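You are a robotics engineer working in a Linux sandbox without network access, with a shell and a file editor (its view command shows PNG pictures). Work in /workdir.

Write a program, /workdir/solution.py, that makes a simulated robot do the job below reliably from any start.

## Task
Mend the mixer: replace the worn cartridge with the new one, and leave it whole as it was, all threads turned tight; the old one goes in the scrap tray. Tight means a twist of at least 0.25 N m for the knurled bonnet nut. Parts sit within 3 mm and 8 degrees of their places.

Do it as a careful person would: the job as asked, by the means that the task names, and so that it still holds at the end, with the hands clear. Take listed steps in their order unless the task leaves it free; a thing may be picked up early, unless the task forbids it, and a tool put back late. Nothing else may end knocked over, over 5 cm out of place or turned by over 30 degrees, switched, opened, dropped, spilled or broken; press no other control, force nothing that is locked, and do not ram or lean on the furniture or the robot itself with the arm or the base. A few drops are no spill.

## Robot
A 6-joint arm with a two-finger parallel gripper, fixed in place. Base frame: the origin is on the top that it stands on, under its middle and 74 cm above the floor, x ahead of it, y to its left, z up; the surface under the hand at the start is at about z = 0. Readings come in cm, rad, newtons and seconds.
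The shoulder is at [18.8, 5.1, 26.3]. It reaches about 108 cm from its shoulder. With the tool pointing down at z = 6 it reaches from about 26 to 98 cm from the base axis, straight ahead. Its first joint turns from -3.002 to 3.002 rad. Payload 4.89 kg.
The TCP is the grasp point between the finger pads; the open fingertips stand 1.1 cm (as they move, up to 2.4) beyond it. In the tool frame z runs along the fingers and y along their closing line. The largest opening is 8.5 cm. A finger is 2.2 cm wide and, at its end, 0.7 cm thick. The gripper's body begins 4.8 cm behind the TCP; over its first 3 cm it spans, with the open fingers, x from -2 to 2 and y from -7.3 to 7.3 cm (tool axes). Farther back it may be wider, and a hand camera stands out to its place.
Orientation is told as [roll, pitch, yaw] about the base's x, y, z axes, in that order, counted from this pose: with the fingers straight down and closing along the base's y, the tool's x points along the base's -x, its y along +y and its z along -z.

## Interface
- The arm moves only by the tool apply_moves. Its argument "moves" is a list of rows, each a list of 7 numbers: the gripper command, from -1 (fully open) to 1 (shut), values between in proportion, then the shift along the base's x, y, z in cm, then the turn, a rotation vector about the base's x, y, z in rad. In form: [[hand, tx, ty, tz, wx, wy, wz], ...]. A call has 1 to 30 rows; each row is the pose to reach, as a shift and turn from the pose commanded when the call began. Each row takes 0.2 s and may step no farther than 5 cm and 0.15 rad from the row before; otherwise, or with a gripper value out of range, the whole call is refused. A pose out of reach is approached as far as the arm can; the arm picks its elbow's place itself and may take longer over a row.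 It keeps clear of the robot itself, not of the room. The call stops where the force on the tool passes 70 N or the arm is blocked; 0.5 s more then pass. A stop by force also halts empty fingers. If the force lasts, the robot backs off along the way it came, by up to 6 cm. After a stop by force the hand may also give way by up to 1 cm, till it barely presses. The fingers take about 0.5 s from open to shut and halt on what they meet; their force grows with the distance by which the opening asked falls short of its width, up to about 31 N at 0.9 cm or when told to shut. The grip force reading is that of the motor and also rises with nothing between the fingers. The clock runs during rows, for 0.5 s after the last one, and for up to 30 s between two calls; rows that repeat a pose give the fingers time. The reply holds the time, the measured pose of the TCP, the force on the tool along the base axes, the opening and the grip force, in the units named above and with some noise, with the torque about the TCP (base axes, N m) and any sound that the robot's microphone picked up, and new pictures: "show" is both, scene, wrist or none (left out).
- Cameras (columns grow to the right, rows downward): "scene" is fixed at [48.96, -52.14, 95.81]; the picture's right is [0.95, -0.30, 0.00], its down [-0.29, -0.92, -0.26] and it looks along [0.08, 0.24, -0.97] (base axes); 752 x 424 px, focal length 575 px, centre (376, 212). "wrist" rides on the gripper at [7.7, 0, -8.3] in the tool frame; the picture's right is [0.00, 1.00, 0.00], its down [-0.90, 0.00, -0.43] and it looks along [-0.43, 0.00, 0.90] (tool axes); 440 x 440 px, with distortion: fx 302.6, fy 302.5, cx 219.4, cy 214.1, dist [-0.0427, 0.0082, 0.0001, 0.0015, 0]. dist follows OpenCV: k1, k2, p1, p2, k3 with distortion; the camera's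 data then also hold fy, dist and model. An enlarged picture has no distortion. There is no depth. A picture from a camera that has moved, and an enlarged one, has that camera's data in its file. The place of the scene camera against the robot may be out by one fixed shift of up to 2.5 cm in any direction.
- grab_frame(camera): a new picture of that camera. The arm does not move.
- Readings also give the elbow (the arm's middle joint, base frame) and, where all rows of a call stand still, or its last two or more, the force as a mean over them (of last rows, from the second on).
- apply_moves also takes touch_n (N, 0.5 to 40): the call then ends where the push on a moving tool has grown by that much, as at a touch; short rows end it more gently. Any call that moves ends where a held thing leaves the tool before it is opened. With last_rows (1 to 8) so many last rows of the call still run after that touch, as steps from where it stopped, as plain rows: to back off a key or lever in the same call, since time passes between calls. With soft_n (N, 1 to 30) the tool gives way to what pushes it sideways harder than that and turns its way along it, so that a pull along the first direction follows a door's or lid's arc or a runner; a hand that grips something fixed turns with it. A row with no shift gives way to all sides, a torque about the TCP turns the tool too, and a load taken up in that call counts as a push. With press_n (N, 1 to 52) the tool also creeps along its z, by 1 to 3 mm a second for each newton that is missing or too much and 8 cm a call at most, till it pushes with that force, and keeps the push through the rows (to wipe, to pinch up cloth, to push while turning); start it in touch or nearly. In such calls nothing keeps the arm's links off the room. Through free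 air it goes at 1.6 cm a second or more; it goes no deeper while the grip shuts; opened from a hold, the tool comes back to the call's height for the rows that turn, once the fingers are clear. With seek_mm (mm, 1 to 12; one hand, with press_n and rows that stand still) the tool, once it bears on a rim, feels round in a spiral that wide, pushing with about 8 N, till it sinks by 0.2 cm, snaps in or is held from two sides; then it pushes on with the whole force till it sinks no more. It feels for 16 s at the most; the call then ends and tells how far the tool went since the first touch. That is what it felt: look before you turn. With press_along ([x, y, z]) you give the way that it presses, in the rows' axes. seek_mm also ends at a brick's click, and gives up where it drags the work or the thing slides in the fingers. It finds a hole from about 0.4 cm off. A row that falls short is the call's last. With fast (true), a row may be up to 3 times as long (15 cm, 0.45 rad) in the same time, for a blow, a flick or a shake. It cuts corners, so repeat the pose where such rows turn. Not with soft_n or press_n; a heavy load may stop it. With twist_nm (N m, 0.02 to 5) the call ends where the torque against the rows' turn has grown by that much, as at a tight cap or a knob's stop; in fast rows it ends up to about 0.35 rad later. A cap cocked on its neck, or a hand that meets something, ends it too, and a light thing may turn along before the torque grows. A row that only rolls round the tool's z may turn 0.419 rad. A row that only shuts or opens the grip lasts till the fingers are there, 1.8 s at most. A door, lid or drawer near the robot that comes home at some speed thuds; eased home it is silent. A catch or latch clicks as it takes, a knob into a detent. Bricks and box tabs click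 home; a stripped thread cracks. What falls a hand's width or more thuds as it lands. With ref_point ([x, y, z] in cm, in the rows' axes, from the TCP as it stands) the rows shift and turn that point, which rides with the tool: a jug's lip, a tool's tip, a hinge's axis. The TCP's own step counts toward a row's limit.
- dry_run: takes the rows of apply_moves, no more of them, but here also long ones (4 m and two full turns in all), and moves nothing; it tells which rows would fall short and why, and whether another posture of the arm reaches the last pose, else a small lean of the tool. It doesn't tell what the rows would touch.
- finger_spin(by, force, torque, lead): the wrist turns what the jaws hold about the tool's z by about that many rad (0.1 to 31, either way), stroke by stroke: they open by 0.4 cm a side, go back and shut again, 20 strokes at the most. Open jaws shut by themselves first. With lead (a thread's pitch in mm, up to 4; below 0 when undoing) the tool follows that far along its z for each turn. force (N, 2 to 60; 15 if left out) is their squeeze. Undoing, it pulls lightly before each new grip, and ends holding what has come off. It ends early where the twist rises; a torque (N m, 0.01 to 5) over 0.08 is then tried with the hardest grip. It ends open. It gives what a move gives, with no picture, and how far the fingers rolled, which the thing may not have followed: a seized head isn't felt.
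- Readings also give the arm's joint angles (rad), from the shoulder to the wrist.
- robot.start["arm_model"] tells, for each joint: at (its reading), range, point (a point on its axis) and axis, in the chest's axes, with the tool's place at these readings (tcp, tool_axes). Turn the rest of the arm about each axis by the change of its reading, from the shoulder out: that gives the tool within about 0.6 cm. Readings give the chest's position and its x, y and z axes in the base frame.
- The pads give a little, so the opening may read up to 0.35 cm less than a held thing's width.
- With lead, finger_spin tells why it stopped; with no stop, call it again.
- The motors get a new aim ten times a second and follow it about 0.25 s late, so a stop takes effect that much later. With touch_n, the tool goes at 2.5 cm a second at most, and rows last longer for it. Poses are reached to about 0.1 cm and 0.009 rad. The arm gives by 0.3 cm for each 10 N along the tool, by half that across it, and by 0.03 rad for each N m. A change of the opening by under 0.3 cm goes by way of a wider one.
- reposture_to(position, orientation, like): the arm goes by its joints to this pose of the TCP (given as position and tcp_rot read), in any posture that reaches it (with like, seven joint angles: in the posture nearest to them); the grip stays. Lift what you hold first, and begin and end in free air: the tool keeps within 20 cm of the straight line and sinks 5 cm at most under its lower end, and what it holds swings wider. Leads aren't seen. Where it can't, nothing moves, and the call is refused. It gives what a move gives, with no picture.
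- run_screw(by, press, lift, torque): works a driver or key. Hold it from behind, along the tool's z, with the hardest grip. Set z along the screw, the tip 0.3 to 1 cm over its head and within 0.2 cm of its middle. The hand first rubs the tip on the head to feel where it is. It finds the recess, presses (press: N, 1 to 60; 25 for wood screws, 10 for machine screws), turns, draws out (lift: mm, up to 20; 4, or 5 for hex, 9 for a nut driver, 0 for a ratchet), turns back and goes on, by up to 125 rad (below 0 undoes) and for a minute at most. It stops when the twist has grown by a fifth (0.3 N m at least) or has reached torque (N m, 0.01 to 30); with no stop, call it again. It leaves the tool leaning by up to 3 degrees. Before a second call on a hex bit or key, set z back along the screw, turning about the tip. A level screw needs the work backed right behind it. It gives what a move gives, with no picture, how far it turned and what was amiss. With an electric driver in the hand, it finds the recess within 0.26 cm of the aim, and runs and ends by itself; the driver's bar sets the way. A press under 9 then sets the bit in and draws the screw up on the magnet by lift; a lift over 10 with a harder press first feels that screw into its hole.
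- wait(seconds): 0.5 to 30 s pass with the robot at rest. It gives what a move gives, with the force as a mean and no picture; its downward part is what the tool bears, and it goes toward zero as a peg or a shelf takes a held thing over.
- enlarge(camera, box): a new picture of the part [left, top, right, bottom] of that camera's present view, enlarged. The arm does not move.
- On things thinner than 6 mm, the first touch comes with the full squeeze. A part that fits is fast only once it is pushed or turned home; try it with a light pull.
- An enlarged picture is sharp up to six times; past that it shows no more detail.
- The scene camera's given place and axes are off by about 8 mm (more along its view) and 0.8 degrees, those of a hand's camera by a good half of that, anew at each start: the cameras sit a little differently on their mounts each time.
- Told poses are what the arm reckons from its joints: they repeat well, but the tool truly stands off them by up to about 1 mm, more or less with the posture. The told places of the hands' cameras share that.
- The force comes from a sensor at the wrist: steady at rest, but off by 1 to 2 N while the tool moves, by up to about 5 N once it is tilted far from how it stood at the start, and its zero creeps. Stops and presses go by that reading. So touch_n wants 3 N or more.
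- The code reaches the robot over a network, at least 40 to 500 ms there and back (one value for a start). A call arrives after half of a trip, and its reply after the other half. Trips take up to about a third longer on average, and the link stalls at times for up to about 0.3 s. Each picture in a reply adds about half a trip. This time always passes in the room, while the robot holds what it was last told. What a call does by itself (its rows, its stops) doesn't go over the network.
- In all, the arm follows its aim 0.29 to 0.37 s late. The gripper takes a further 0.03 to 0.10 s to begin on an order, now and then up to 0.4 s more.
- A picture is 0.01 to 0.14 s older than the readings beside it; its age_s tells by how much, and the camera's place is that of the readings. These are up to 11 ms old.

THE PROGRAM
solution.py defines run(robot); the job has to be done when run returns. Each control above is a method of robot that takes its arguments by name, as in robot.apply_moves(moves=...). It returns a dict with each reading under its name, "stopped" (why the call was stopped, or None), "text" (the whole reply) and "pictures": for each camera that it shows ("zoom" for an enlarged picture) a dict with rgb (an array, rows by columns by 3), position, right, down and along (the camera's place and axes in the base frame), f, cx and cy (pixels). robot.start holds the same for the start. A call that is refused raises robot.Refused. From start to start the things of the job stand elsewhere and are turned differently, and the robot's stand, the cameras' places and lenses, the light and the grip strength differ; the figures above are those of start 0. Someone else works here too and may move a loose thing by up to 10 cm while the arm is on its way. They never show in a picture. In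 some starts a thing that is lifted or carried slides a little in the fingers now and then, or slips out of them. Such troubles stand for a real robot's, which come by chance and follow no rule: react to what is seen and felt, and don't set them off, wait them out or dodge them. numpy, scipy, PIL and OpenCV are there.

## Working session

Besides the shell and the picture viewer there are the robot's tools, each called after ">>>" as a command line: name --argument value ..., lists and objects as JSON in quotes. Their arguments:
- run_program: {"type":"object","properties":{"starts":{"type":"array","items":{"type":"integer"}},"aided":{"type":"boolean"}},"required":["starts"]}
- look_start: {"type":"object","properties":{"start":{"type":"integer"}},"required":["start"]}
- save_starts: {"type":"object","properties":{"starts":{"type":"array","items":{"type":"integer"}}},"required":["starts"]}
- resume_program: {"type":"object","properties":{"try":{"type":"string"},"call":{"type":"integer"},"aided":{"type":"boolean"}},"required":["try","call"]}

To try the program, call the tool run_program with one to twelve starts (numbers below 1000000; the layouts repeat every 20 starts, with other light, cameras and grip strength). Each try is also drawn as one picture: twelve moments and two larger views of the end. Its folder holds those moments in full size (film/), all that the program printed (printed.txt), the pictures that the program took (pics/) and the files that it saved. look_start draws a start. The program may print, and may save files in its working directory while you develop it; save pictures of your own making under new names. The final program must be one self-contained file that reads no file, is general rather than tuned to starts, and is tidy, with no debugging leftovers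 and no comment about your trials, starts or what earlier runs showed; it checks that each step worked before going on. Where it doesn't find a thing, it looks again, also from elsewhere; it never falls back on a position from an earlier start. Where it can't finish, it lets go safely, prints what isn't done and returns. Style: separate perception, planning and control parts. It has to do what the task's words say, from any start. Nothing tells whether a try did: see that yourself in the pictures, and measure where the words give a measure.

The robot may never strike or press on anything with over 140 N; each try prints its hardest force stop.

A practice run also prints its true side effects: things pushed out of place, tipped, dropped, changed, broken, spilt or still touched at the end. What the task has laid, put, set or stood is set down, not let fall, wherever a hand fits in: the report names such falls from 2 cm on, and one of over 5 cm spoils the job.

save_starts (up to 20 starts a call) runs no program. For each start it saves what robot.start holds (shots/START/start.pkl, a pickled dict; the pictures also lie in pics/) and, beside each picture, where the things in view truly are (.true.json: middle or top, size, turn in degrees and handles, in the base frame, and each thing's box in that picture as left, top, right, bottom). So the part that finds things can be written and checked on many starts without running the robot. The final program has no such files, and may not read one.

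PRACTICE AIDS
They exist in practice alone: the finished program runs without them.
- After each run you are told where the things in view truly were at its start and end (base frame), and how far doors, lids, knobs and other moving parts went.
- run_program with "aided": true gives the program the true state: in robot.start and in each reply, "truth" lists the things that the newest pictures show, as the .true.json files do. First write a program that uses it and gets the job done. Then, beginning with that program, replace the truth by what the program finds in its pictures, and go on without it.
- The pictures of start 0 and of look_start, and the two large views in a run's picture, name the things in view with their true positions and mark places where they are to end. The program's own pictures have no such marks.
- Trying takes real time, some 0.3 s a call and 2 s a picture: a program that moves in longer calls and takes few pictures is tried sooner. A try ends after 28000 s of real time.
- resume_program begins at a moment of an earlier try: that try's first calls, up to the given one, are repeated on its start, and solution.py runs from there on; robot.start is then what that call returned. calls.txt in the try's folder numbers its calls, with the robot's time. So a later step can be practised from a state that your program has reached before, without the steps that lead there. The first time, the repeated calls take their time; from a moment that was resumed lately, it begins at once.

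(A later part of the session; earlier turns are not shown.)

```bash
cd /workdir && cat src/d_mixer.py src/e_plan.py
```

```text
def find_plate(view, grid, yaws):
    """The mixer's plate, two red strips beside a pale middle on the green: (score, middle, yaw up to half a turn)."""
    pixels = grid.pixels(view, PLATE_TOP)
    red, bench, orange = (sample(view.colour(name), pixels) for name in ("red", "bench", "orange"))
    pale = np.clip(sample(view.clear, pixels) - red - bench - orange, 0, 1)
    offsets = Grid((0, 0), 10, grid.cell).xy
    best = (0.0, None, None)
    for yaw in yaws:
        along, across = np.abs(offsets @ heading(yaw)), offsets @ heading(yaw + QUARTER)
        outside = np.maximum(along - PLATE_HALF[0], np.abs(across) - PLATE_HALF[1])
        strips = [mean_over(red, (outside < -0.1) & (side * across > 4.4)) for side in (1, -1)]
        score = ((np.minimum(*strips) + strips[0] + strips[1]) / 3
                 * mean_over(bench, (outside > 0.3) & (outside < 2))
                 * mean_over(pale, (outside < -0.4) & (np.abs(across) < 4.1)))
        value, middle = grid.peak(score)
        if value > best[0]:
            best = (value, middle, yaw)
    return best


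def steepest_fall(field, pixels, normals, reach):
    """Where the field falls most steeply along each normal, near each pixel: (pixels, falls)."""
    steps = np.arange(-reach - 2, reach + 2.1, 0.5)
    values = sample(field, pixels[:, None] + normals[:, None] * steps[:, None])
    fall = -ndimage.gaussian_filter1d(values, 2.0, axis=1, order=1, mode="nearest")
    rows, k = np.arange(len(pixels)), fall[:, 4:-4].argmax(1) + 4
    before, peak, after = fall[rows, k - 1], fall[rows, k], fall[rows, k + 1]
    shift = steps[k] + 0.5 * np.clip((after - before) / (2 * (2 * peak - before - after) + 1e-9), -1, 1)
    return pixels + normals * shift[:, None], peak


def plate_outline(view, middle, yaw):
    """Points of the plate's outline in its own frame, with where the picture has them and their normals."""
    eye = Place.upright(at(middle, 0), yaw).inverse(view.camera.origin)
    points, tangents = [], []
    for axis, side in itertools.product((0, 1), (1, -1)):
        for along in np.arange(-PLATE_HALF[1 - axis] + 0.3, PLATE_HALF[1 - axis] - 0.2, 0.2):
            if axis == 1 or abs(along) > 4.5:
                point = np.array([along, along, PLATE_TOP / (2 if side * eye[axis] > PLATE_HALF[axis] else 1)])
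                point[axis] = side * PLATE_HALF[axis]
                points.append(point)
                tangents.append(side * np.cross(np.eye(3)[axis], UP))
    points, tangents = np.array(points), np.array(tangents)
    guess = np.r_[middle, 0.0, yaw]
    for reach in (0.45, 0.15):
        place = Place.upright(guess[:3], guess[3])
        normals = view.across(place(points), tangents @ place.axes.T)
        pixels, fall = steepest_fall(view.redness, view.project(place(points)), normals, reach * view.scale(guess[:3]))
        good = ((fall > 0.01) & (sample(view.colour("red"), pixels - 5 * normals) > 0.5)
                & (sample(view.colour("bench"), pixels + 6 * normals) > 0.5))
        if good.sum() < 40:
            return None
        found = points[good], pixels[good], normals[good]
        guess = optimize.least_squares(lambda p, edge: outline_misses(view, Place.upright(p[:3], p[3]), *edge),
                                       guess, args=(found,), loss="soft_l1", f_scale=0.5).x
    return found


def outline_misses(view, place, points, pixels, normals):
    return ((view.project(place(points)) - pixels) * normals).sum(1)


def find_dots(view, near, radius):
    """The pixels of the lever's red and blue dot, if they are within the radius of a point at their height."""
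    spots = []
    for name, channel in (("red", 0), ("blue", 2)):
        count, labels, stats, middles = cv2.connectedComponentsWithStats((view.colour(name) > 0.5).astype(np.uint8))
        tint = view.rgb[..., channel] - view.rgb[..., 1] * math.exp(view.cast[channel // 2])
        spots.append([])
        for k in range(1, count):
            point = view.on_level(middles[k], near[2])
            compact = stats[k, 4] > 0.5 * max(stats[k, 2:4]) ** 2
            if compact and apart(point, near) < radius and 0.03 < stats[k, 4] / view.scale(point) ** 2 < 0.3:
                weight = np.clip(tint / max(np.median(tint[labels == k]), 1) - 0.3, 1e-3, 0.5)
                weight *= cv2.dilate((labels == k).astype(np.uint8), np.ones((5, 5)))
                spots[-1].append(np.array(ndimage.center_of_mass(weight))[::-1])

    def mismatch(pair):
        return abs(apart(*(view.on_level(pixel, near[2]) for pixel in pair)) - apart(*DOTS))

    best = min(itertools.product(*spots), key=mismatch, default=None)
    return np.array(best) if best is not None and mismatch(best) < 0.15 else None


def calibrate(views, middle, yaw):
    """Fits the mixer's place and the hand camera's mounting error to views from all round the whole mixer."""
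    on_top = DOTS + LEVER.seat * UP
    dots = [find_dots(view, at(middle, on_top[0, 2]), 3.5) for view in views]
    sides = [(view.on_level(pair[1], 0) - view.on_level(pair[0], 0))[:2] @ heading(yaw + QUARTER)
             for view, pair in zip(views, dots) if pair is not None]
    if len(sides) < 4:
        return None
    yaw += 0.0 if np.median(sides) > 0 else math.pi
    outlines = []
    for view in views:
        score, spot, turn = find_plate(view, Grid(middle, 12, 0.2), yaw + np.radians(np.arange(-8, 9, 2)))
        outlines.append(plate_outline(view, spot, turn) if score > 0.1 else None)
    if sum(edge is not None for edge in outlines) < 4:
        return None

    def misses(p):
        place, result = Place.upright(at(p, 0), p[2]), [p[3:6] / 2, p[6:9] / 0.05]
        for view, pair, edge in zip(views, dots, outlines):
            view.remount(p[3:9])
            if pair is not None:
                result.append(3 * (view.project(place(on_top)) - pair).ravel())
            if edge is not None:
                result.append(0.5 * outline_misses(view, place, *edge))
        return np.concatenate(result)

    fit = optimize.least_squares(misses, np.r_[middle, yaw, np.zeros(6)], loss="soft_l1", x_scale="jac")
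    if np.median(np.abs(fit.fun)) > 0.6:
        return None
    return Place.upright(at(fit.x, 0), fit.x[2]), fit.x[3:]


# ======================================================================================
# Planning
# ======================================================================================

FINGER_ROOM = 1.8       # how much wider than a part the fingers open round it
LOOK_HEIGHT = 18.5
SURVEY_HEIGHT = 33.0
TALLEST = 27.0          # the height taken for whatever hides the bench and is not known


class Kinematics:
    """The arm's chain of joints, from the model that the robot tells."""

    def __init__(self, start):
        model = start["arm_model"]
        chest = Place(np.array(start["chest position"]), np.array(start["chest axes"]).T)
        self.zero, self.limits = np.array(model["at"]), np.array(model["range"])
        self.points, self.directions = chest(model["point"]), np.array(model["axis"]) @ chest.axes.T
        self.tool = chest @ Place(np.array(model["tcp"]), np.array(model["tool_axes"]).T)

    def forward(self, joints):
        """The tool's place, and a point and the direction of every joint axis."""
        moved, points, directions = Place.upright(np.zeros(3)), [], []
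        for angle, point, direction in zip(joints - self.zero, self.points, self.directions):
            points.append(moved(point))
            directions.append(moved.axes @ direction)
            moved = moved.swung(angle * directions[-1], points[-1])
        return moved @ self.tool, np.array(points), np.array(directions)

    def solve(self, joints, pose):
        """The joint angles near the given ones that reach the pose, or None."""
        for _ in range(15):
            tool, points, directions = self.forward(joints)
            miss = np.r_[pose.point - tool.origin, 30 * cv2.Rodrigues(pose.axes @ tool.axes.T)[0].ravel()]
            if np.abs(miss).max() < 0.05:
                return joints
            jacobian = np.vstack([np.cross(directions, tool.origin - points).T, 30 * directions.T])
            step = np.linalg.solve(jacobian.T @ jacobian + 0.1 * np.eye(len(joints)), jacobian.T @ miss)
            joints = joints + step * min(1.0, 0.5 / np.abs(step).max())
        return None

    def follow(self, joints, start, end):
        """The joint angles after a straight move between two poses, or None if it passes a limit."""
        steps = math.ceil(max(np.linalg.norm(end.point - start.point) / 8,
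                              abs(end.yaw - start.yaw) / 0.8, abs(end.tilt - start.tilt) / 0.2, 1))
        movable = self.limits[:, 1] > self.limits[:, 0]
        for k in range(steps):
            joints = self.solve(joints, start.toward(end, (k + 1) / steps))
            if joints is None:
                return None
            room = np.minimum(joints - self.limits[:, 0], self.limits[:, 1] - joints)[movable].min()
            if room < (0.12 if k == steps - 1 else 0.03):
                return None
        return joints

    def reach(self, joints, start, end):
        """The end pose, wound the shortest way that the wrist allows, with its joint angles; or None."""
        nearest = end.wound_near(start.yaw)
        for pose in (nearest, replace(end, yaw=nearest.yaw - math.copysign(TURN, nearest.yaw - start.yaw))):
            reached = self.follow(joints, start, pose)
            if reached is not None:
                return pose, reached
        return None


def hand_boxes(opening):
    """Boxes in the tool frame that hold the pads, the fingers' links, the gripper, the camera and the wrist."""
    tip, gap = fingertips(opening), opening / 2
    fingers = np.array([[(-PAD_HALF, gap, tip - 3.8), (PAD_HALF, gap + 0.8, tip)],
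                        [(-1.4, gap + 0.7, -4.8), (1.4, gap + 3.1, tip - 2.0)]])
    body = [[(-2, -7.3, -7.8), (2, 7.3, -4.8)], [(-4, -6.5, -11), (4, 6.5, -7.8)],
            [(3, -2.4, -12.5), (10, 2.4, -7.2)], [(-4.6, -4.6, -29), (4.6, 4.6, -11)]]
    return np.vstack([fingers, np.sort(fingers * [1, -1, 1], axis=1), body])


@functools.lru_cache(maxsize=None)
def hand_points(opening):
    """Points on the faces of those boxes."""
    points = []
    for low, high in hand_boxes(opening):
        filled = np.array(list(itertools.product(*(np.linspace(a, b, math.ceil((b - a) / 1.3) + 1)
                                                   for a, b in zip(low, high)))))
        points.append(filled[((filled == low) | (filled == high)).any(1)])
    return np.vstack(points)


def widened(heights, cells):
    return cv2.dilate(heights, cv2.getStructuringElement(cv2.MORPH_ELLIPSE, (2 * cells + 1, 2 * cells + 1)))


class Bench:
    """What is known of the bench: where the job's things are, and how high anything else may reach."""

    def __init__(self, mixer):
        self.mixer, self.tray = mixer, None
        self.places = {part: self.seat(part) for part in (LEVER, DOME, NUT, WORN)}
        self.grid = Grid(mixer.origin, 50, 0.5)
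        self.shunned = np.zeros(self.grid.xy.shape[:2], bool)
        along, across = np.moveaxis(self._local(mixer), -1, 0)
        self.fixed = np.maximum.reduce([
            2 * PLATE_TOP * (np.abs(self._local(mixer)) < PLATE_HALF).all(-1),
            SPOUT_TOP * ((along > 0) & (along < SPOUT_REACH) & (np.abs(across) < SPOUT_HALF)),
            BODY_TOP * (self.grid.distance(mixer.origin) < BODY_RADIUS)]).astype(np.float32)
        self.other = np.where(widened(self.fixed, 3) > 0, 0, TALLEST).astype(np.float32)

    def _local(self, place):
        return (self.grid.xy - place.origin[:2]) @ place.axes[:2, :2]

    def _part_heights(self, part):
        heights, points = np.zeros_like(self.fixed), self.places[part](part.hull)
        np.maximum.at(heights, self.grid.index(points), points[:, 2])
        return heights

    def _tray_heights(self):
        inside = (TRAY_HALF - np.abs(self._local(self.tray))).min(-1)
        return np.select([inside > 0.4, inside > -0.2], [TRAY_FLOOR - 0.3, TRAY_TOP], 0).astype(np.float32)

    def seat(self, part):
        return self.mixer.shifted(part.seat * UP)

    def on_mixer(self, place, within=BODY_RADIUS):
        return apart(place.origin, self.mixer.origin) < within and place.origin[2] > WORN.seat - 1

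    def in_tray(self, part):
        points = self.tray.inverse(self.places[part](part.hull))
        return (np.abs(points[:, :2]) < TRAY_HALF).all() and points[:, 2].min() < TRAY_FLOOR + 0.8

    def note(self, part, place):
        self.places[part] = place
        self.other[widened(self._part_heights(part), 4) > 0] = 0

    def note_tray(self, place):
        self.tray = place
        self.other[widened(self._tray_heights(), 4) > 0] = 0

    def carve(self, view):
        """Lowers the map wherever the view sees the bare bench through it."""
        green = cv2.medianBlur(view.colour("bench"), 5)
        for z in np.arange(0, TALLEST, 1.5):
            self.other[(self.other > z) & (sample(green, self.grid.pixels(view, z)) > 0.7)] = z
        self.other = cv2.morphologyEx(self.other, cv2.MORPH_OPEN, np.ones((3, 3)))

    def known(self, without):
        """The heights of the mixer, the tray and the parts but one."""
        layers = [self.fixed] + [self._part_heights(part) for part in self.places if part is not without]
        return np.maximum.reduce(layers + ([self._tray_heights()] if self.tray else []))

    def accounted_for(self):
        """The cells where the known parts and the mixer's top show in a view from above."""
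        taken = self.grid.distance(self.mixer.origin) < BODY_RADIUS + 1
        for part in self.places:
            if not self.on_mixer(self.places[part]):
                taken |= widened(self._part_heights(part), 2) > 0
        return taken


@dataclass(frozen=True)
class Grip:
    """A way to take a part: the poses at which the fingers shut in turn, and the tilt at which to put it down."""
    poses: tuple
    width: float
    room: float = FINGER_ROOM
    tilt_after: float = 0.0


class Planner:
    """Chooses poses for dealing with one part, for the bench and the arm as they are now."""

    def __init__(self, bench, arm, part=None):
        self.bench, self.arm, self.part = bench, arm, part
        self.known = bench.known(without=part)
        self.solid, self.doubtful = widened(self.known, 1), widened(bench.other, 1)
        self.close = widened(np.maximum(self.known, bench.other), 4)
        self.under_wrist = widened(np.maximum(self.known, 0.6 * bench.other), 11)

    def crowding(self, pose, opening, held=None):
        """How much the hand is hemmed in at the pose; infinite if it or what it holds meets a known thing."""
        points = pose.place(hand_points(opening))
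        if held is not None:
            points = np.vstack([points, (pose.place @ held)(self.part.hull) + 0.3 * UP])
        index, z = self.bench.grid.index(points), points[:, 2]
        if (z < self.solid[index]).any():
            return math.inf
        return 0.5 * math.sqrt((z < self.doubtful[index]).sum()) + 0.1 * math.sqrt((z < self.close[index]).sum())

    def within_reach(self, pose):
        """Whether the arm gets to the pose, and keeps its wrist off the bench and the mixer there."""
        reached = self.arm.reach(pose)
        if reached is None:
            return False
        corners = self.arm.kinematics.forward(reached[1])[1][3:]
        links = np.linspace(corners[:-1], corners[1:], 8).reshape(-1, 3)
        clear = (links[:, 2] > self.under_wrist[self.bench.grid.index(links)] + 7).all()
        return clear and self.arm.would_arrive(reached[0])

    def first_within_reach(self, options, poses=lambda option: [option]):
        """Of pairs (cost, option), the cheapest option whose poses are all within reach, or None."""
        ranked = sorted((entry for entry in options if entry[0] < math.inf), key=lambda entry: entry[0])
        return next((option for _, option in ranked if all(map(self.within_reach, poses(option)))), None)

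    def travel_height(self, end, held):
        """The height at which the hand, with what it holds, clears everything on its way to a pose."""
        body = hand_points(FULL_OPENING) if held is None else np.vstack([hand_points(4.0), held(self.part.hull)])
        height = 0.0
        for share in np.linspace(0, 1, 25):
            points = self.arm.pose.toward(end, share).at_height(0).place(body)
            height = max(height, (self.close[self.bench.grid.index(points)] - points[:, 2]).max())
        return height + (1.5 if held is None else 3.0)

    def lookouts(self, point):
        """Two poses over a point, a quarter turn apart, from which the camera has a free sight of it."""
        options = []
        for yaw in self.arm.pose.yaw + np.arange(-4, 4) * TURN / 8:
            poses = [Pose(at(point, LOOK_HEIGHT), yaw + turn) for turn in (0, QUARTER)]
            sight = np.vstack([np.linspace(at(point, 3), pose.place(CAMERA_POINT), 20) for pose in poses])
            hidden = (sight[:, 2] < widened(self.known, 5)[self.bench.grid.index(sight)]).sum()
            crowded = sum(self.crowding(pose, FULL_OPENING) for pose in poses)
            options.append((hidden + 0.3 * crowded + 0.2 * abs(yaw - self.arm.pose.yaw), poses))
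        return self.first_within_reach(options, lambda poses: poses)

    def grip_pose(self, place, yaw, tilt):
        """The pose at which the pads take the part, and its width there; None if the part is in the hand's way."""
        upright = place.slant < 0.5
        height, width = (0.0, self.part.width) if upright else self.part.waist
        axes, tip = Pose(place.origin, yaw, tilt).axes, fingertips(width)
        point = place(height * UP) - axes @ ((tip - 0.8) * UP)
        hull = place(self.part.hull)
        lowest = point[2] - tip * math.cos(tilt) - PAD_HALF * abs(math.sin(tilt))
        floor = hull[:, 2].min() + (self.part.spare if upright else 0.25)
        pose = Pose(point + max(floor - lowest, 0) * UP, yaw, tilt)
        inside = pose.place.inverse(hull)[:, None]
        boxes = hand_boxes(width + 0.3)
        if ((inside > boxes[:, 0]) & (inside < boxes[:, 1])).all(-1).any():
            return None
        return pose, width

    def grip_yaws(self, place):
        if 0.5 < place.slant < math.pi - 0.5:
            return math.atan2(place.axes[1, 2], place.axes[0, 2]) + np.array([0, math.pi])
        return place.yaw + np.arange(0, TURN, QUARTER if self.part is NEW else TURN / 16)

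    def carrying_grip(self, place):
        """A grip from straight above that is fit for taking the part where it belongs, or None.

        A first grip across the final one centres the part in the hand, where there is room for it.
        """
        if place.slant > 0.1 and self.part is not WORN:
            return None
        options = []
        for pose, width in filter(None, (self.grip_pose(place, yaw, 0.0) for yaw in self.grip_yaws(place))):
            cost = self.crowding(pose, width + FINGER_ROOM) + 0.1 * abs(wrap(pose.yaw - self.arm.pose.yaw))
            if self.part is LEVER:
                cost += 3 * abs(math.sin(pose.yaw - place.yaw)) + 0.5 * abs(wrap(pose.yaw - place.yaw))
            if self.part is not WORN and self.arm.reach(self.fitting_pose(pose.place.inverse @ place)) is None:
                continue
            options.append((cost + 4, Grip((pose,), width)))
            for turn in (QUARTER, -QUARTER) if self.part in (NEW, NUT, DOME) else ():
                across = replace(pose, yaw=pose.yaw + turn)
                options.append((cost + self.crowding(across, width + FINGER_ROOM)
                                + self.crowding(pose.toward(across, 0.5), width + FINGER_ROOM) / 2,
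                                Grip((across, pose), width)))
        options = [(cost, grip) for cost, grip in options if cost < math.inf and self.arm.can_roll(grip.poses)]
        return self.first_within_reach(options, lambda grip: grip.poses)

    def righting_grip(self, place):
        """A grip by which the part can be stood on a free spot, or else laid there on its side; or None."""
        tilts, options = np.radians(np.arange(-40, 71, 10)), []

        def awkwardness(held, tilt):
            after = Pose(np.zeros(3), 0.0, tilt).place @ held
            poised = after(self.part.middle)[2] - after(self.part.hull)[:, 2].min()
            askew = max(after.slant, 0.15) if after.slant < 0.45 else 1.2 + abs(after.slant - QUARTER)
            return 10 * askew + poised + (tilt - 0.2) ** 2

        for pose, width in filter(None, (self.grip_pose(place, yaw, tilt)
                                         for yaw in self.grip_yaws(place) for tilt in tilts)):
            held = pose.place.inverse @ place
            cost, tilt_after = min((awkwardness(held, tilt) + (pose.tilt - 0.2) ** 2, tilt) for tilt in tilts)
            for lift, room in ((0.0, FINGER_ROOM), (0.5, FINGER_ROOM), (0.0, 0.7), (0.5, 0.7)):
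                options.append((cost + 2 * lift - 3 * room + self.crowding(pose.raised(lift), width + room),
                                Grip((pose.raised(lift),), width, room, tilt_after)))
        return self.first_within_reach(options, lambda grip: grip.poses)

    def setting_pose(self, held, xy, yaw, tilt, floor=0.0):
        """The pose at which the held part, or else a fingertip, just touches a level with its middle over a point."""
        hand = Pose(np.zeros(3), yaw, tilt).place
        lowest = min((hand @ held)(self.part.hull)[:, 2].min(), hand(hand_points(4.0))[:, 2].min() - 0.05)
        return Pose(at(xy[:2] - (hand @ held)(self.part.middle)[:2], floor - lowest), yaw, tilt)

    def _setting_options(self, held, spots, tilt, floor):
        for (cost, xy), turn in itertools.product(spots, np.arange(-6, 6) * TURN / 12):
            pose = self.setting_pose(held, xy, self.arm.pose.yaw + turn, tilt, floor)
            opening = round(self.arm.width + FINGER_ROOM, 1)
            yield cost + 0.3 * abs(turn) + self.crowding(pose.raised(0.2), opening, held), pose

    def parking_pose(self, held, tilt):
        """A pose that puts the held part on a roomy spot of the bench, not far from the mixer; or None."""
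        grid = self.bench.grid
        to_known = ndimage.distance_transform_edt((self.known == 0) & ~self.bench.shunned) * grid.cell
        to_other = ndimage.distance_transform_edt(self.bench.other == 0) * grid.cell
        from_mixer, from_arm = grid.distance(self.bench.mixer.origin), grid.distance(self.arm.kinematics.points[0])
        room = self.part.radius + 1.5
        cost = (np.maximum(room + 3.5 - to_known, 0) + 0.6 * np.maximum(13 - to_other, 0)
                + np.maximum(14 - from_mixer, 0) + 0.15 * from_mixer + 0.05 * grid.distance(self.arm.pose.point)
                + 0.5 * np.maximum(np.abs(from_arm - 58) - 18, 0))
        cost[(to_known < room) | (to_other < room)] = math.inf
        spots = []
        while len(spots) < 12 and cost.min() < math.inf:
            merit, xy = grid.peak(-cost)
            spots.append((-merit, xy))
            cost[grid.distance(xy) < 5] = math.inf
        return self.first_within_reach(self._setting_options(held, spots, tilt, 0.0))

    def scrapping_pose(self, held):
        """A pose that puts the held part in the tray, or None."""
        spots = [(0.5 * math.hypot(x, 2 * y), self.bench.tray((x, y, 0))) for x in (0, -2, 2) for y in (0, -1, 1)]
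        return self.first_within_reach(self._setting_options(held, spots, level_tilt(held), TRAY_FLOOR))

    def fitting_pose(self, held):
        """The pose at which the held part is in its seat."""
        tilt = level_tilt(held)
        yaw = self.bench.mixer.yaw
        if self.part is not NUT:
            yaw -= (Pose(np.zeros(3), 0.0, tilt).place @ held).yaw
        hand = Pose(np.zeros(3), yaw, tilt)
        return replace(hand, point=self.bench.seat(self.part).origin - hand.place(held.origin))


def level_tilt(held):
    """The hand's tilt that makes up for a small swing of the held part between the pads."""
    tilt = math.atan2(held.axes[0, 2], -held.axes[2, 2])
    return tilt if 0.025 < abs(tilt) < 0.5 else 0.0
```

```bash
cd /workdir && cat src/f_control.py
```

```text
# ======================================================================================
# Control
# ======================================================================================

class Arm:
    """Moves the hand to poses in the base frame, and keeps the latest readings."""

    def __init__(self, robot):
        self.robot = robot
        self.kinematics = Kinematics(robot.start)
        self.grip = -1.0
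        self.sounds = []
        self._read(robot.start)
        self._adopt_measured(0.0)

    def _read(self, reply):
        self.angles = reply["tcp_rot"]
        self.hand = Place(np.array(reply["position"], float),
                          Rotation.from_euler("xyz", self.angles).as_matrix() @ FINGERS_DOWN)
        self.joints = np.array(reply["joint angles"], float)
        self.twist, self.width = reply["moment"][2], reply["width"]
        self.stopped = reply["stopped"] or ""
        self.sounds += re.findall(r"[a-z]+", str(reply.get("heard") or ""))

    def _adopt_measured(self, yaw):
        """After a stop the robot aims at where it is; the yaw tells roughly how the wrist is wound."""
        self.aim = self.hand
        tilt = self.angles[1] if abs(self.angles[1]) > 0.02 else 0.0
        self.pose = Pose(self.hand.origin, self.angles[2], tilt).wound_near(yaw)

    def _row(self, start, end, share=1.0):
        turn = Rotation.from_matrix(end.axes @ start.axes.T).as_rotvec()
        return [float(v) for v in (self.grip, *(share * (end.origin - start.origin)), *(share * turn))]

    def _send(self, poses, **options):
        """One call through the poses. The robot's own aim is tracked, since rows are relative to it."""
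        start, end = self.pose, poses[-1]
        self._read(self.robot.apply_moves(moves=[self._row(self.aim, pose.place) for pose in poses], **options))
        way = end.point - start.point
        if not self.stopped and np.linalg.norm(end.point - self.hand.origin) > 1.0:
            self.stopped = "fell short"
        if "row's line" in self.stopped and way @ way > 1e-4:
            end = start.toward(end, (self.hand.origin - start.point) @ way / (way @ way))
        elif self.stopped or "press_n" in options:
            self._adopt_measured((start.yaw + end.yaw) / 2)
            return
        self.pose, self.aim = end, end.place

    def reach(self, pose):
        return self.kinematics.reach(self.joints, self.pose, pose)

    def can_roll(self, poses):
        """Whether the wrist, once at the first pose, can turn on to the last."""
        reached = self.reach(poses[0])
        low, high = self.kinematics.limits[-1]
        return reached is not None and low + 0.15 < reached[1][-1] + poses[0].yaw - poses[-1].yaw < high - 0.15

    def would_arrive(self, pose):
        """Asks the robot whether it gets to the pose; it also knows where it would meet itself."""
        above = pose.at_height(max(pose.point[2], LOOK_HEIGHT))
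        rows, turn = [self._row(self.aim, step.place) for step in (above, pose)], pose.yaw - self.pose.yaw
        for row in rows:
            if abs(turn) > 2 and row[6] * turn < 0:     # the wrist takes the long way round
                row[4:] = [value * (1 - TURN / math.hypot(*row[4:])) for value in row[4:]]
        reply = self.robot.dry_run(moves=rows)
        if "every row is in reach" not in reply["text"]: print("dry", pose.point.round(1), round(pose.yaw, 2), round(pose.tilt, 2), reply["text"])  #DEV
        return "every row is in reach" in reply["text"]

    def glide(self, end, step=3.0, turn=0.14, rest=0, **options):
        """Goes straight to the pose, with its yaw as it is wound. Tells whether it arrived."""
        start = self.pose
        angle = math.hypot(end.yaw - start.yaw, end.tilt - start.tilt)
        count = math.ceil(max(np.linalg.norm(end.point - start.point) / step, angle / turn, 1))
        poses = [start.toward(end, (k + 1) / count) for k in range(count)] + [end] * rest
        per_call = min(30, int(3.0 / max(angle / count, 0.01)))
        for first in range(0, len(poses), per_call):
            self._send(poses[first:first + per_call], **options)
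            if self.stopped:
                return False
        return True

    def roll(self, yaw):
        """Turns the empty, upright hand on the spot, at the wrist's own pace."""
        return self.glide(replace(self.pose, yaw=yaw), turn=0.38)

    def settle(self):
        """Takes out the last fraction of a millimetre between the hand, in free air, and its pose."""
        for _ in range(3):
            row = self._row(self.hand, self.pose.place, 0.7)
            if math.hypot(*row[1:3]) < 0.02 and math.hypot(*row[4:]) < 0.004:
                return
            self._read(self.robot.apply_moves(moves=[row]))

    def seek(self, reach_mm):
        """Feels round in a spiral, pressing lightly, till what the hand holds sinks."""
        self._read(self.robot.apply_moves(moves=[[self.grip, 0, 0, 0, 0, 0, 0]] * 2, press_n=5, seek_mm=reach_mm))
        self._adopt_measured(self.pose.yaw)

    def preset(self, opening):
        """Sets the opening that the fingers take during the next move."""
        self.grip = float(np.clip(1 - 2 * opening / FULL_OPENING, -1, 1))

    def fingers(self, opening):
        self.preset(opening)
        self._send([self.pose])

    def squeeze(self, width):
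        """Grips a thing of that width with the whole force. Should it slip out, the fingers catch nothing inside it."""
        self.fingers(width - 1.4 if width > 3 else 0.0)

    @property
    def empty(self):
        """Whether the fingers have shut as far as they were told."""
        return self.width < (1 - self.grip) * FULL_OPENING / 2 + 0.4

    def pause(self, seconds=0.5):
        self._read(self.robot.wait(seconds=seconds))

    def wrist_range(self):
        """The lowest and the highest yaw that the upright hand can take on this spot."""
        low, high = self.kinematics.limits[-1]
        middle = self.pose.yaw + self.joints[-1]
        return middle - high + 0.2, middle - low - 0.2


class Eyes:
    """Takes pictures, and applies what is known of the hand's camera to them."""

    def __init__(self, robot, arm):
        self.robot, self.arm = robot, arm
        self.first = View(robot.start["pictures"]["wrist"])
        self.on_hand = arm.hand.inverse @ self.first.told
        self.mount, self.cast = np.zeros(6), None

    def _view(self, picture):
        return View(picture, self.cast).remount(self.mount).hide_fingers(self.arm.hand, self.arm.width)

    def scene(self):
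        return View(self.robot.grab_frame(camera="scene")["pictures"]["scene"])

    def wide(self):
        return self._view(self.robot.grab_frame(camera="wrist")["pictures"]["wrist"])

    def close_up(self, point, radius):
        """An enlarged view of what lies within the radius of a point."""
        camera = self.arm.hand @ self.on_hand @ Place(self.mount[:3], turned(self.mount[3:]))
        local, size = camera.inverse(point), self.first.size
        half = min(size.min() // 2, round(self.first.focal[0] * radius / local[2]))
        middle = np.clip(np.round(self.first.middle + self.first.focal * local[:2] / local[2]), half, size - half)
        box = [int(v) for v in (*(middle - half), *(middle + half))]
        return self._view(self.robot.enlarge(camera="wrist", box=box)["pictures"]["zoom"])
```

```bash
cd /workdir && cat src/g_job.py
```

```text
class Hand:
    """Takes the hand about the bench, and grips, watches and lets go of parts."""

    def __init__(self, arm, eyes, bench):
        self.arm, self.eyes, self.bench = arm, eyes, bench
        self.part = self.held = None        # the part in the fingers, and its place in the tool frame
        self.headroom = 0.0                 # grows whenever a move is stopped

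    def planner(self, part=None):
        return Planner(self.bench, self.arm, part or self.part)

    @property
    def load(self):
        """The place of the held part in the base frame."""
        return self.arm.hand @ self.held

    def hold(self, part, held):
        self.part, self.held = part, held
        self.arm.sounds.clear()

    def _part_with(self):
        self.bench.places[self.part] = self.load
        self.part = self.held = None

    def check_load(self):
        """Looks at the held part and takes note of any slide. Tells whether it was recognised."""
        if self.arm.empty:
            self._part_with()
            raise Setback("it slipped out of the fingers")
        view = self.eyes.close_up(self.load(self.part.height / 2 * UP), 4.5)
        sighting = find_held(self.part, self.load, view, self.arm.hand)
        dbg("held", self.part, sighting, [view], self.arm.hand)  #DEV
        if sighting.sure:
            self.held = self.arm.hand.inverse @ sighting.place
        return sighting.sure

    def try_move(self, pose, **options):
        """Goes straight to the pose, and tells whether it arrived."""
        width = self.arm.width
        arrived = self.arm.glide(pose, **options)
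        alarm = "left the tool" in self.arm.stopped
        if self.part and (alarm or "thud" in self.arm.sounds or self.arm.empty or self.arm.width < width - 0.3):
            self.arm.pause(1.5)
            self.arm.sounds.clear()
            self.check_load()
            return self.try_move(pose, **options) if alarm else arrived
        return arrived

    def move(self, pose, **options):
        if not self.try_move(pose, **options):
            self.headroom = min(self.headroom + 4, 12)
            raise Setback(f"the arm did not arrive ({self.arm.stopped})")

    def travel(self, pose):
        """Goes up as far as needed, and across to above the pose. Gives the pose as the wrist is then wound."""
        reached = self.arm.reach(pose)
        if reached is None:
            raise Setback("a pose is out of the arm's reach")
        height = self.planner().travel_height(reached[0], self.held) + self.headroom
        if self.arm.pose.point[2] < height:
            self.move(self.arm.pose.at_height(height), step=2.0)
        self.move(reached[0].at_height(max(height, pose.point[2])))
        return reached[0]

    def grasp(self, grip):
        """Lowers the open fingers round a part and shuts them, at each of the grip's poses."""
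        opening = grip.width + grip.room
        self.arm.preset(opening)
        first = self.travel(grip.poses[0])
        if not any(self.try_move(first, step=0.4, touch_n=push) for push in (6, 4)):
            raise Setback("the fingers met something on their way down")
        for pose in grip.poses:
            if pose is not grip.poses[0]:
                self.arm.fingers(opening)
                self.arm.roll(first.yaw + pose.yaw - grip.poses[0].yaw)
            self.arm.settle()
            self.arm.squeeze(grip.width)
            if abs(self.arm.width - grip.width) > 0.3:
                width = self.arm.width
                self.arm.fingers(opening)
                raise Setback(f"the fingers shut to {width:.1f} cm and not to {grip.width:.1f} cm")

    def release(self):
        """Opens the fingers and draws them back off the part."""
        self._part_with()
        self.arm.fingers(self.arm.width + FINGER_ROOM)
        self.move(self.arm.pose.backed(5.0), step=1.0)

    def set_down(self, pose):
        """From above the pose, lowers the held part till it bears and lets go. Tells whether the way was free."""
        before = self.load(self.part.hull)[:, 2].min()
        recognised = self.check_load()
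        pose = pose.raised(before - self.load(self.part.hull)[:, 2].min())
        if recognised and self.arm.pose.point[2] > pose.point[2] + 5:
            self.move(pose.raised(4.0), step=1.5)
        if self.try_move(pose.raised(1.2), step=0.5, touch_n=5):
            self.try_move(pose.raised(-0.6), step=0.1, touch_n=3.5)
        elif recognised and self.check_load() and self.load(self.part.hull)[:, 2].min() > 1.5:
            return False
        self.release()
        return True


def survey_poses(arm, middle):
    """Poses from which the hand's camera sees the mixer and the bench from four sides."""
    yaws = np.mean(arm.wrist_range()) + QUARTER * np.array([1.5, 0.5, -0.5, -1.5])
    return [Pose(at(middle - 4 * heading(yaw), SURVEY_HEIGHT), yaw) for yaw in yaws]


def fly(arm, pose):
    """Takes the hand to a pose high over everything, before the bench is known. Tells whether it arrived."""
    arm.glide(arm.pose.at_height(max(arm.pose.point[2], SURVEY_HEIGHT)))
    reached = arm.reach(pose)
    return reached is not None and arm.glide(reached[0])


def mixer_guesses(arm, eyes):
    """Points where the mixer may be: first as seen from the start, then from other poses."""
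    grid = Grid((35, 0), 75, 0.5)
    for bearing in (None, -0.7, 0.0, -1.4, 0.7, 1.4):
        if bearing is None or fly(arm, Pose(at(55 * heading(bearing), 42), bearing, 0.3)):
            found = [find_plate(view, grid, spread(0, math.pi, 0.1)) for view in (eyes.scene(), eyes.wide())]
            yield from (middle for score, middle, _ in sorted(found, key=lambda entry: -entry[0]) if score > 0.04)


def study_mixer(arm, eyes, guess):
    """Looks at the mixer from all round and calibrates the camera on it. Gives its place and a survey, or None."""
    if not fly(arm, Pose(at(guess, SURVEY_HEIGHT), arm.pose.yaw)):
        return None
    score, middle, yaw = find_plate(eyes.wide(), Grid(guess, 25, 0.4), spread(0, math.pi, 0.07))
    if score < 0.08:
        return None
    survey, close_ups = [], []
    for pose in survey_poses(arm, middle):
        if arm.glide(pose):
            survey.append((pose, eyes.wide()))
            close_ups.append(eyes.close_up(at(middle, 3), 8.5))
    if not arm.glide(Pose(at(middle, LOOK_HEIGHT), arm.pose.yaw), step=2.0):
        return None
    for pose, _ in reversed(survey):
        if arm.roll(pose.yaw):
            close_ups.append(eyes.close_up(at(middle, 5), 8.5))
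    fitted = calibrate(close_ups, middle, yaw)
    if fitted is None:
        return None
    mixer, eyes.mount = fitted
    eyes.cast = np.median([view.cast for _, view in survey], 0)
    print("mixer", mixer.origin.round(2), round(math.degrees(mixer.yaw), 1))  #DEV
    return mixer, [(pose, view.remount(eyes.mount).hide_fingers(pose.place, arm.width)) for pose, view in survey]


class Scout:
    """Finds things by taking the hand's camera to where they may be."""

    def __init__(self, hand, survey):
        self.hand, self.arm, self.eyes, self.bench = hand, hand.arm, hand.eyes, hand.bench
        self.poses, self.views = zip(*survey)
        for view in self.views:
            self.bench.carve(view)
        tray = find_tray(self.views, self.bench.grid)
        if tray is not None:
            self.bench.note_tray(tray)

    def _go(self, pose):
        if self.hand.part is None:
            self.arm.preset(FULL_OPENING)
        self.hand.travel(pose)

    def glance(self):
        """A wide view from where the hand is."""
        view = self.eyes.wide()
        if self.hand.part is not None:
            view.hide(self.hand.load(self.hand.part.hull))
        self.bench.carve(view)
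        return view

    def _tour(self, poses):
        views = []
        for pose in poses:
            self._go(pose)
            views.append(self.glance())
        return views

    def _outer_poses(self):
        poses = [Pose(self.bench.mixer(at(22 * heading(angle), SURVEY_HEIGHT + 5)), self.arm.pose.yaw, 0.3)
                 for angle in spread(0, TURN, TURN / 6)]
        return list(filter(self.hand.planner().within_reach, poses))

    def _close_ups(self, poses, point, radius):
        """Views of a point from poses that differ by their yaw alone."""
        self._go(poses[0])
        views = [self.eyes.close_up(point, radius)]
        reached = self.arm.reach(replace(self.arm.pose, yaw=poses[1].yaw))
        if reached is not None and self.arm.roll(reached[0].yaw):
            views.append(self.eyes.close_up(point, radius))
        return views

    def on_mixer(self, part):
        """The part's place if it is on the mixer, or None."""
        side = math.copysign(QUARTER, wrap(self.arm.pose.yaw - self.bench.mixer.yaw))
        poses = [Pose(at(self.bench.mixer.origin, LOOK_HEIGHT), self.bench.mixer.yaw + turn) for turn in (side, -side)]
        views = self._close_ups(poses, self.bench.seat(part)(part.height * UP), 4.5)
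        sighting = find_on_mixer(part, views, self.bench.mixer)
        dbg("mixer", part, sighting, views)  #DEV
        return sighting.place if sighting.sure else None

    def near(self, part, spot):
        """The part's place if it rests near the spot, or None."""
        poses = self.hand.planner().lookouts(spot)
        if poses is None:
            return None
        views = self._close_ups(poses, at(spot, part.height / 2), part.radius + 3.5)
        sighting = find_resting(part, views, spot, 3.0)
        dbg("rest", part, sighting, views)  #DEV
        possible = apart(sighting.place(part.middle), self.bench.mixer.origin) > BODY_RADIUS
        return settled(part, sighting.place) if sighting.sure and possible else None

    def _spots(self, part):
        """Points where the part may lie; more of the bench is searched as they run out."""
        bench = self.bench
        if part in bench.places:
            yield bench.places.pop(part)(part.middle)
        else:
            yield from itertools.islice(likely_spots(part, self.views, self.views, bench.grid, bench.fixed > 0), 1)
        taken = bench.accounted_for()
        yield from likely_spots(part, self._tour(self.poses), self.views, bench.grid, taken)
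        views = self._tour(self._outer_poses())
        yield from likely_spots(part, views, [], bench.grid, taken | (widened(bench.known(part), 3) > 0))

    def find(self, part):
        """Finds the part wherever it is, and notes its place."""
        last = self.bench.places.get(part)
        place = self.on_mixer(part) if last and self.bench.on_mixer(last, within=8.0) else None
        place = place or next(filter(None, (self.near(part, spot) for spot in self._spots(part))), None)
        place = place or self.on_mixer(part)
        if place is None:
            raise Trouble(f"the {part.name} is nowhere to be seen")
        if last and not part.keyed and place.slant < 0.06:
            place = Place.upright(place.origin, last.yaw)
        self.bench.note(part, place)
        return place

    def find_tray(self):
        """Looks at the tray where it was, else all over the bench, and notes its place."""
        for search in (lambda: self.poses, self._outer_poses, list):
            if self.bench.tray is not None:
                self._go(Pose(at(self.bench.tray.origin, LOOK_HEIGHT), self.arm.pose.yaw))
                tray = find_tray([self.glance()], Grid(self.bench.tray.origin, 20, 0.25))
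                if tray is not None:
                    self.bench.note_tray(tray)
                    return
            views = self._tour(search())
            self.bench.tray = find_tray(views, self.bench.grid) if views else None
        raise Trouble("the scrap tray is nowhere to be seen")


class Fitter:
    """Does the steps of the job, each with its checks."""

    ATTEMPTS = 6
    TIGHT = 0.38    # N m, with a margin over the 0.25 that is asked

    def __init__(self, hand, scout):
        self.hand, self.scout, self.arm, self.bench = hand, scout, hand.arm, hand.bench
        self.untouched = set(self.bench.places)

    def bring(self, part, deliver):
        """Fetches the part and delivers it, beginning again after each setback."""
        for _ in range(self.ATTEMPTS):
            try:
                if self.hand.part is None:
                    self.fetch(part)
                deliver(self, part)
                return
            except (Setback, self.arm.robot.Refused) as setback:
                print(f"Setback with the {part.name}: {setback}.")
        raise Trouble(f"too many setbacks with the {part.name}")

    def fetch(self, part):
        """Ends with the part in the hand, held from above. A part that has fallen over is stood up first."""
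        for _ in range(6):
            place = self.bench.places[part] if part in self.untouched else self.scout.find(part)
            self.untouched.discard(part)
            if self.bench.on_mixer(place) and place.slant < 0.35:
                self.take_off(part, place)
                return
            planner = self.hand.planner(part)
            grip = planner.carrying_grip(place)
            if grip is not None:
                self.pick_up(part, place, grip)
                return
            grip = planner.righting_grip(place)
            if grip is None:
                raise Trouble(f"the {part.name} lies where the hand cannot get at it")
            print("righting", round(math.degrees(place.slant)), grip.poses[0].point.round(1), np.degrees([grip.poses[0].yaw, grip.poses[0].tilt, grip.tilt_after]).round())  #DEV
            self.pick_up(part, place, grip)
            self.park(part, grip.tilt_after)
        raise Setback("it does not stay upright")

    def pick_up(self, part, place, grip):
        self.hand.grasp(grip)
        self.hand.hold(part, grip.poses[-1].place.inverse @ place)
        self.hand.move(self.arm.pose.raised(1.5), step=0.5)

    def take_off(self, part, place):
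        """Takes the part off the mixer."""
        place = Place.upright(place.origin, place.yaw if part.keyed else self.bench.mixer.yaw)
        pose, width = self.hand.planner(part).grip_pose(place, place.yaw, 0.0)
        self.hand.grasp(Grip((pose,), width))
        if part is NUT:
            self.unscrew()
        self.hand.hold(part, pose.place.inverse @ place)
        self.hand.move(self.arm.pose.raised(3.5), step=0.4)
        self.hand.check_load()

    def park(self, part, tilt=None):
        """Sets the held part down on a spot of the bench that is seen to be free."""
        for looks_left in (3, 2, 1, 0):
            held = self.hand.held
            pose = self.hand.planner().parking_pose(held, level_tilt(held) if tilt is None else tilt)
            if pose is None:
                raise Trouble(f"there is no free spot for the {part.name}")
            pose = self.hand.travel(pose)
            footprint = (pose.place @ held)(part.middle + 1.3 * (part.hull - part.middle))
            trusted = not looks_left or abs(pose.tilt) > 0.3
            if (trusted or is_bare(self.scout.glance(), footprint)) and self.hand.set_down(pose):
                return
            print("spot refused", pose.point.round(1))  #DEV
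            self.bench.shunned[self.bench.grid.index(footprint)] = True
        raise Trouble(f"there is no free spot for the {part.name}")

    def scrap(self, part):
        """Sets the held part down in the tray."""
        self.scout.find_tray()
        self.hand.check_load()
        pose = self.hand.planner().scrapping_pose(self.hand.held)
        if pose is None:
            raise Trouble("the hand cannot get at the scrap tray")
        if not self.hand.set_down(self.hand.travel(pose)):
            raise Setback("it met something over the tray")
        self.scout.find_tray()
        seen = self.scout.near(part, self.bench.places[part](part.middle))
        if seen is not None:
            self.bench.note(part, seen)
        if not self.bench.in_tray(part):
            raise Setback("it is not in the tray")

    def fit(self, part):
        """Puts the held part in its seat, and looks whether it sits there."""
        self.hand.travel(self.hand.planner().fitting_pose(self.hand.held))
        self.hand.check_load()
        if not self.insert(part):
            self.hand.move(self.arm.pose.raised(3.5), step=0.4)
            self.park(part)
            raise Setback("it did not go into its seat")
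        screwed = part is not NUT or self.screw_on()
        self.hand.release()
        place = self.scout.on_mixer(part)
        if place is not None:
            self.bench.note(part, place)
        seat, place = self.bench.seat(part), self.bench.places[part]
        turned_by = abs(wrap(place.yaw - seat.yaw)) if part.keyed else 0.0
        if not screwed or place.origin[2] - part.seat > 0.25 or max(turned_by, place.slant) > 0.12:
            raise Setback("it does not sit fast in its seat")

    def insert(self, part):
        """Lowers the held part onto its seat, feeling round where it catches. Tells whether it got there."""
        goal = self.hand.planner().fitting_pose(self.hand.held).wound_near(self.arm.pose.yaw)
        landing = part.seat + (THREAD_TURNS * THREAD_LEAD if part is NUT else 0.0)
        push = 8 if part in (DOME, LEVER) else 4

        def is_home():
            return self.hand.load.origin[2] < landing + 0.3

        self.hand.move(goal.raised(4.4), step=1.0)
        self.arm.settle()
        for turn, reach_mm in ((0.0, 2), (0.05, 2), (-0.05, 3), (0.0, 4), (0.0, 0)):
            self.hand.try_move(self.arm.pose.at_height(goal.point[2] - 0.6), step=0.15, touch_n=push)
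            print("in", part.name, round(self.hand.load.origin[2] - landing, 2), self.arm.sounds)  #DEV
            if is_home() or self.hand.check_load() and is_home():
                return True
            if reach_mm and part.keyed:
                self.hand.move(replace(self.arm.pose.raised(0.1), yaw=goal.yaw + turn))
            if reach_mm:
                self.arm.seek(reach_mm)
        return False

    def _regrip(self, yaw, lift=0.0):
        """Takes the nut afresh at the yaw. Gives the twist that is read while the fingers are off it."""
        self.arm.fingers(NUT.width + 1.4)
        self.arm.glide(Pose(at(self.bench.mixer.origin, self.arm.pose.point[2] + lift), self.arm.pose.yaw))
        self.arm.roll(yaw)
        zero = self.arm.twist
        self.arm.squeeze(NUT.width)
        return zero

    def _stroke(self, yaw, press=0.0, **options):
        """Turns the nut to the yaw, following the thread. Tells whether it got there."""
        start = self.arm.pose
        rise = (yaw - start.yaw) * THREAD_LEAD / TURN - press
        return self.arm.glide(Pose(at(self.bench.mixer.origin, start.point[2] + rise), yaw), turn=0.12, **options)

    def unscrew(self):
        """Undoes the gripped nut stroke by stroke, till it follows a light pull."""
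        for _ in range(7):
            low, high = self.arm.wrist_range()
            self._stroke(high)
            before = self.arm.hand.origin[2]
            self.arm.glide(self.arm.pose.raised(0.35), rest=2)
            print("pull", round(self.arm.hand.origin[2] - before, 2))  #DEV
            if self.arm.hand.origin[2] > before + 0.25:
                return
            self.arm.glide(self.arm.pose.raised(-0.35))
            self._regrip(low)
        self.arm.fingers(NUT.width + FINGER_ROOM)
        raise Setback("it does not come off")

    def screw_on(self):
        """Runs the nut down and tightens it. Tells whether it then bears the twist that is asked."""
        for _ in range(7):
            low, high = self.arm.wrist_range()
            stopped = not self._stroke(low, press=0.12, twist_nm=self.TIGHT)
            resists = stopped or abs(self.arm.twist) > self.TIGHT / 2
            zero = self._regrip(high, lift=0.0 if stopped else 0.12)
            if resists and self._holds_twist(zero):
                return True
        return False

    def _holds_twist(self, zero):
        """Turns on in small steps till the twist, read at rest, shows twice running that the nut is tight."""
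        last = 0.0
        for _ in range(20):
            self.arm.glide(replace(self.arm.pose, yaw=self.arm.pose.yaw - 0.04), rest=2)
            twist = self.arm.twist - zero
            print("twist", round(twist, 2), self.arm.sounds)  #DEV
            if twist > self.TIGHT and last > 0.3:
                return True
            last = twist
        return False

    def withdraw(self):
        """Sets down whatever is still held, and takes the hand clear."""
        if self.hand.part is not None:
            self.park(self.hand.part)
        self.arm.fingers(min(self.arm.width + FINGER_ROOM, FULL_OPENING))
        self.arm.glide(self.arm.pose.at_height(SURVEY_HEIGHT))


STEPS = (("take off the lever", LEVER, Fitter.park),
         ("take off the dome", DOME, Fitter.park),
         ("undo the bonnet nut", NUT, Fitter.park),
         ("put the worn cartridge in the scrap tray", WORN, Fitter.scrap),
         ("fit the new cartridge", NEW, Fitter.fit),
         ("tighten the bonnet nut", NUT, Fitter.fit),
         ("fit the dome", DOME, Fitter.fit),
         ("fit the lever", LEVER, Fitter.fit))


def run(robot):
    arm = Arm(robot)
    eyes = Eyes(robot, arm)
    found = next(filter(None, (study_mixer(arm, eyes, guess) for guess in mixer_guesses(arm, eyes))), None)
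    if found is None:
        print("Nothing is done: the mixer is nowhere to be seen.")
        return
    mixer, survey = found
    hand = Hand(arm, eyes, Bench(mixer))
    fitter = Fitter(hand, Scout(hand, survey))
    robot.fitter = fitter  #DEV
    steps = list(STEPS)
    try:
        while steps:
            fitter.bring(*steps[0][1:])
            steps.pop(0)
        print("The mixer is mended.")
    except Trouble as trouble:
        print(f"Stopped, since {trouble}. Not done: {'; '.join(step[0] for step in steps)}.")
    try:
        fitter.withdraw()
    except (Trouble, Setback, robot.Refused) as trouble:
        print(f"The hand could not be taken clear: {trouble}.")
```

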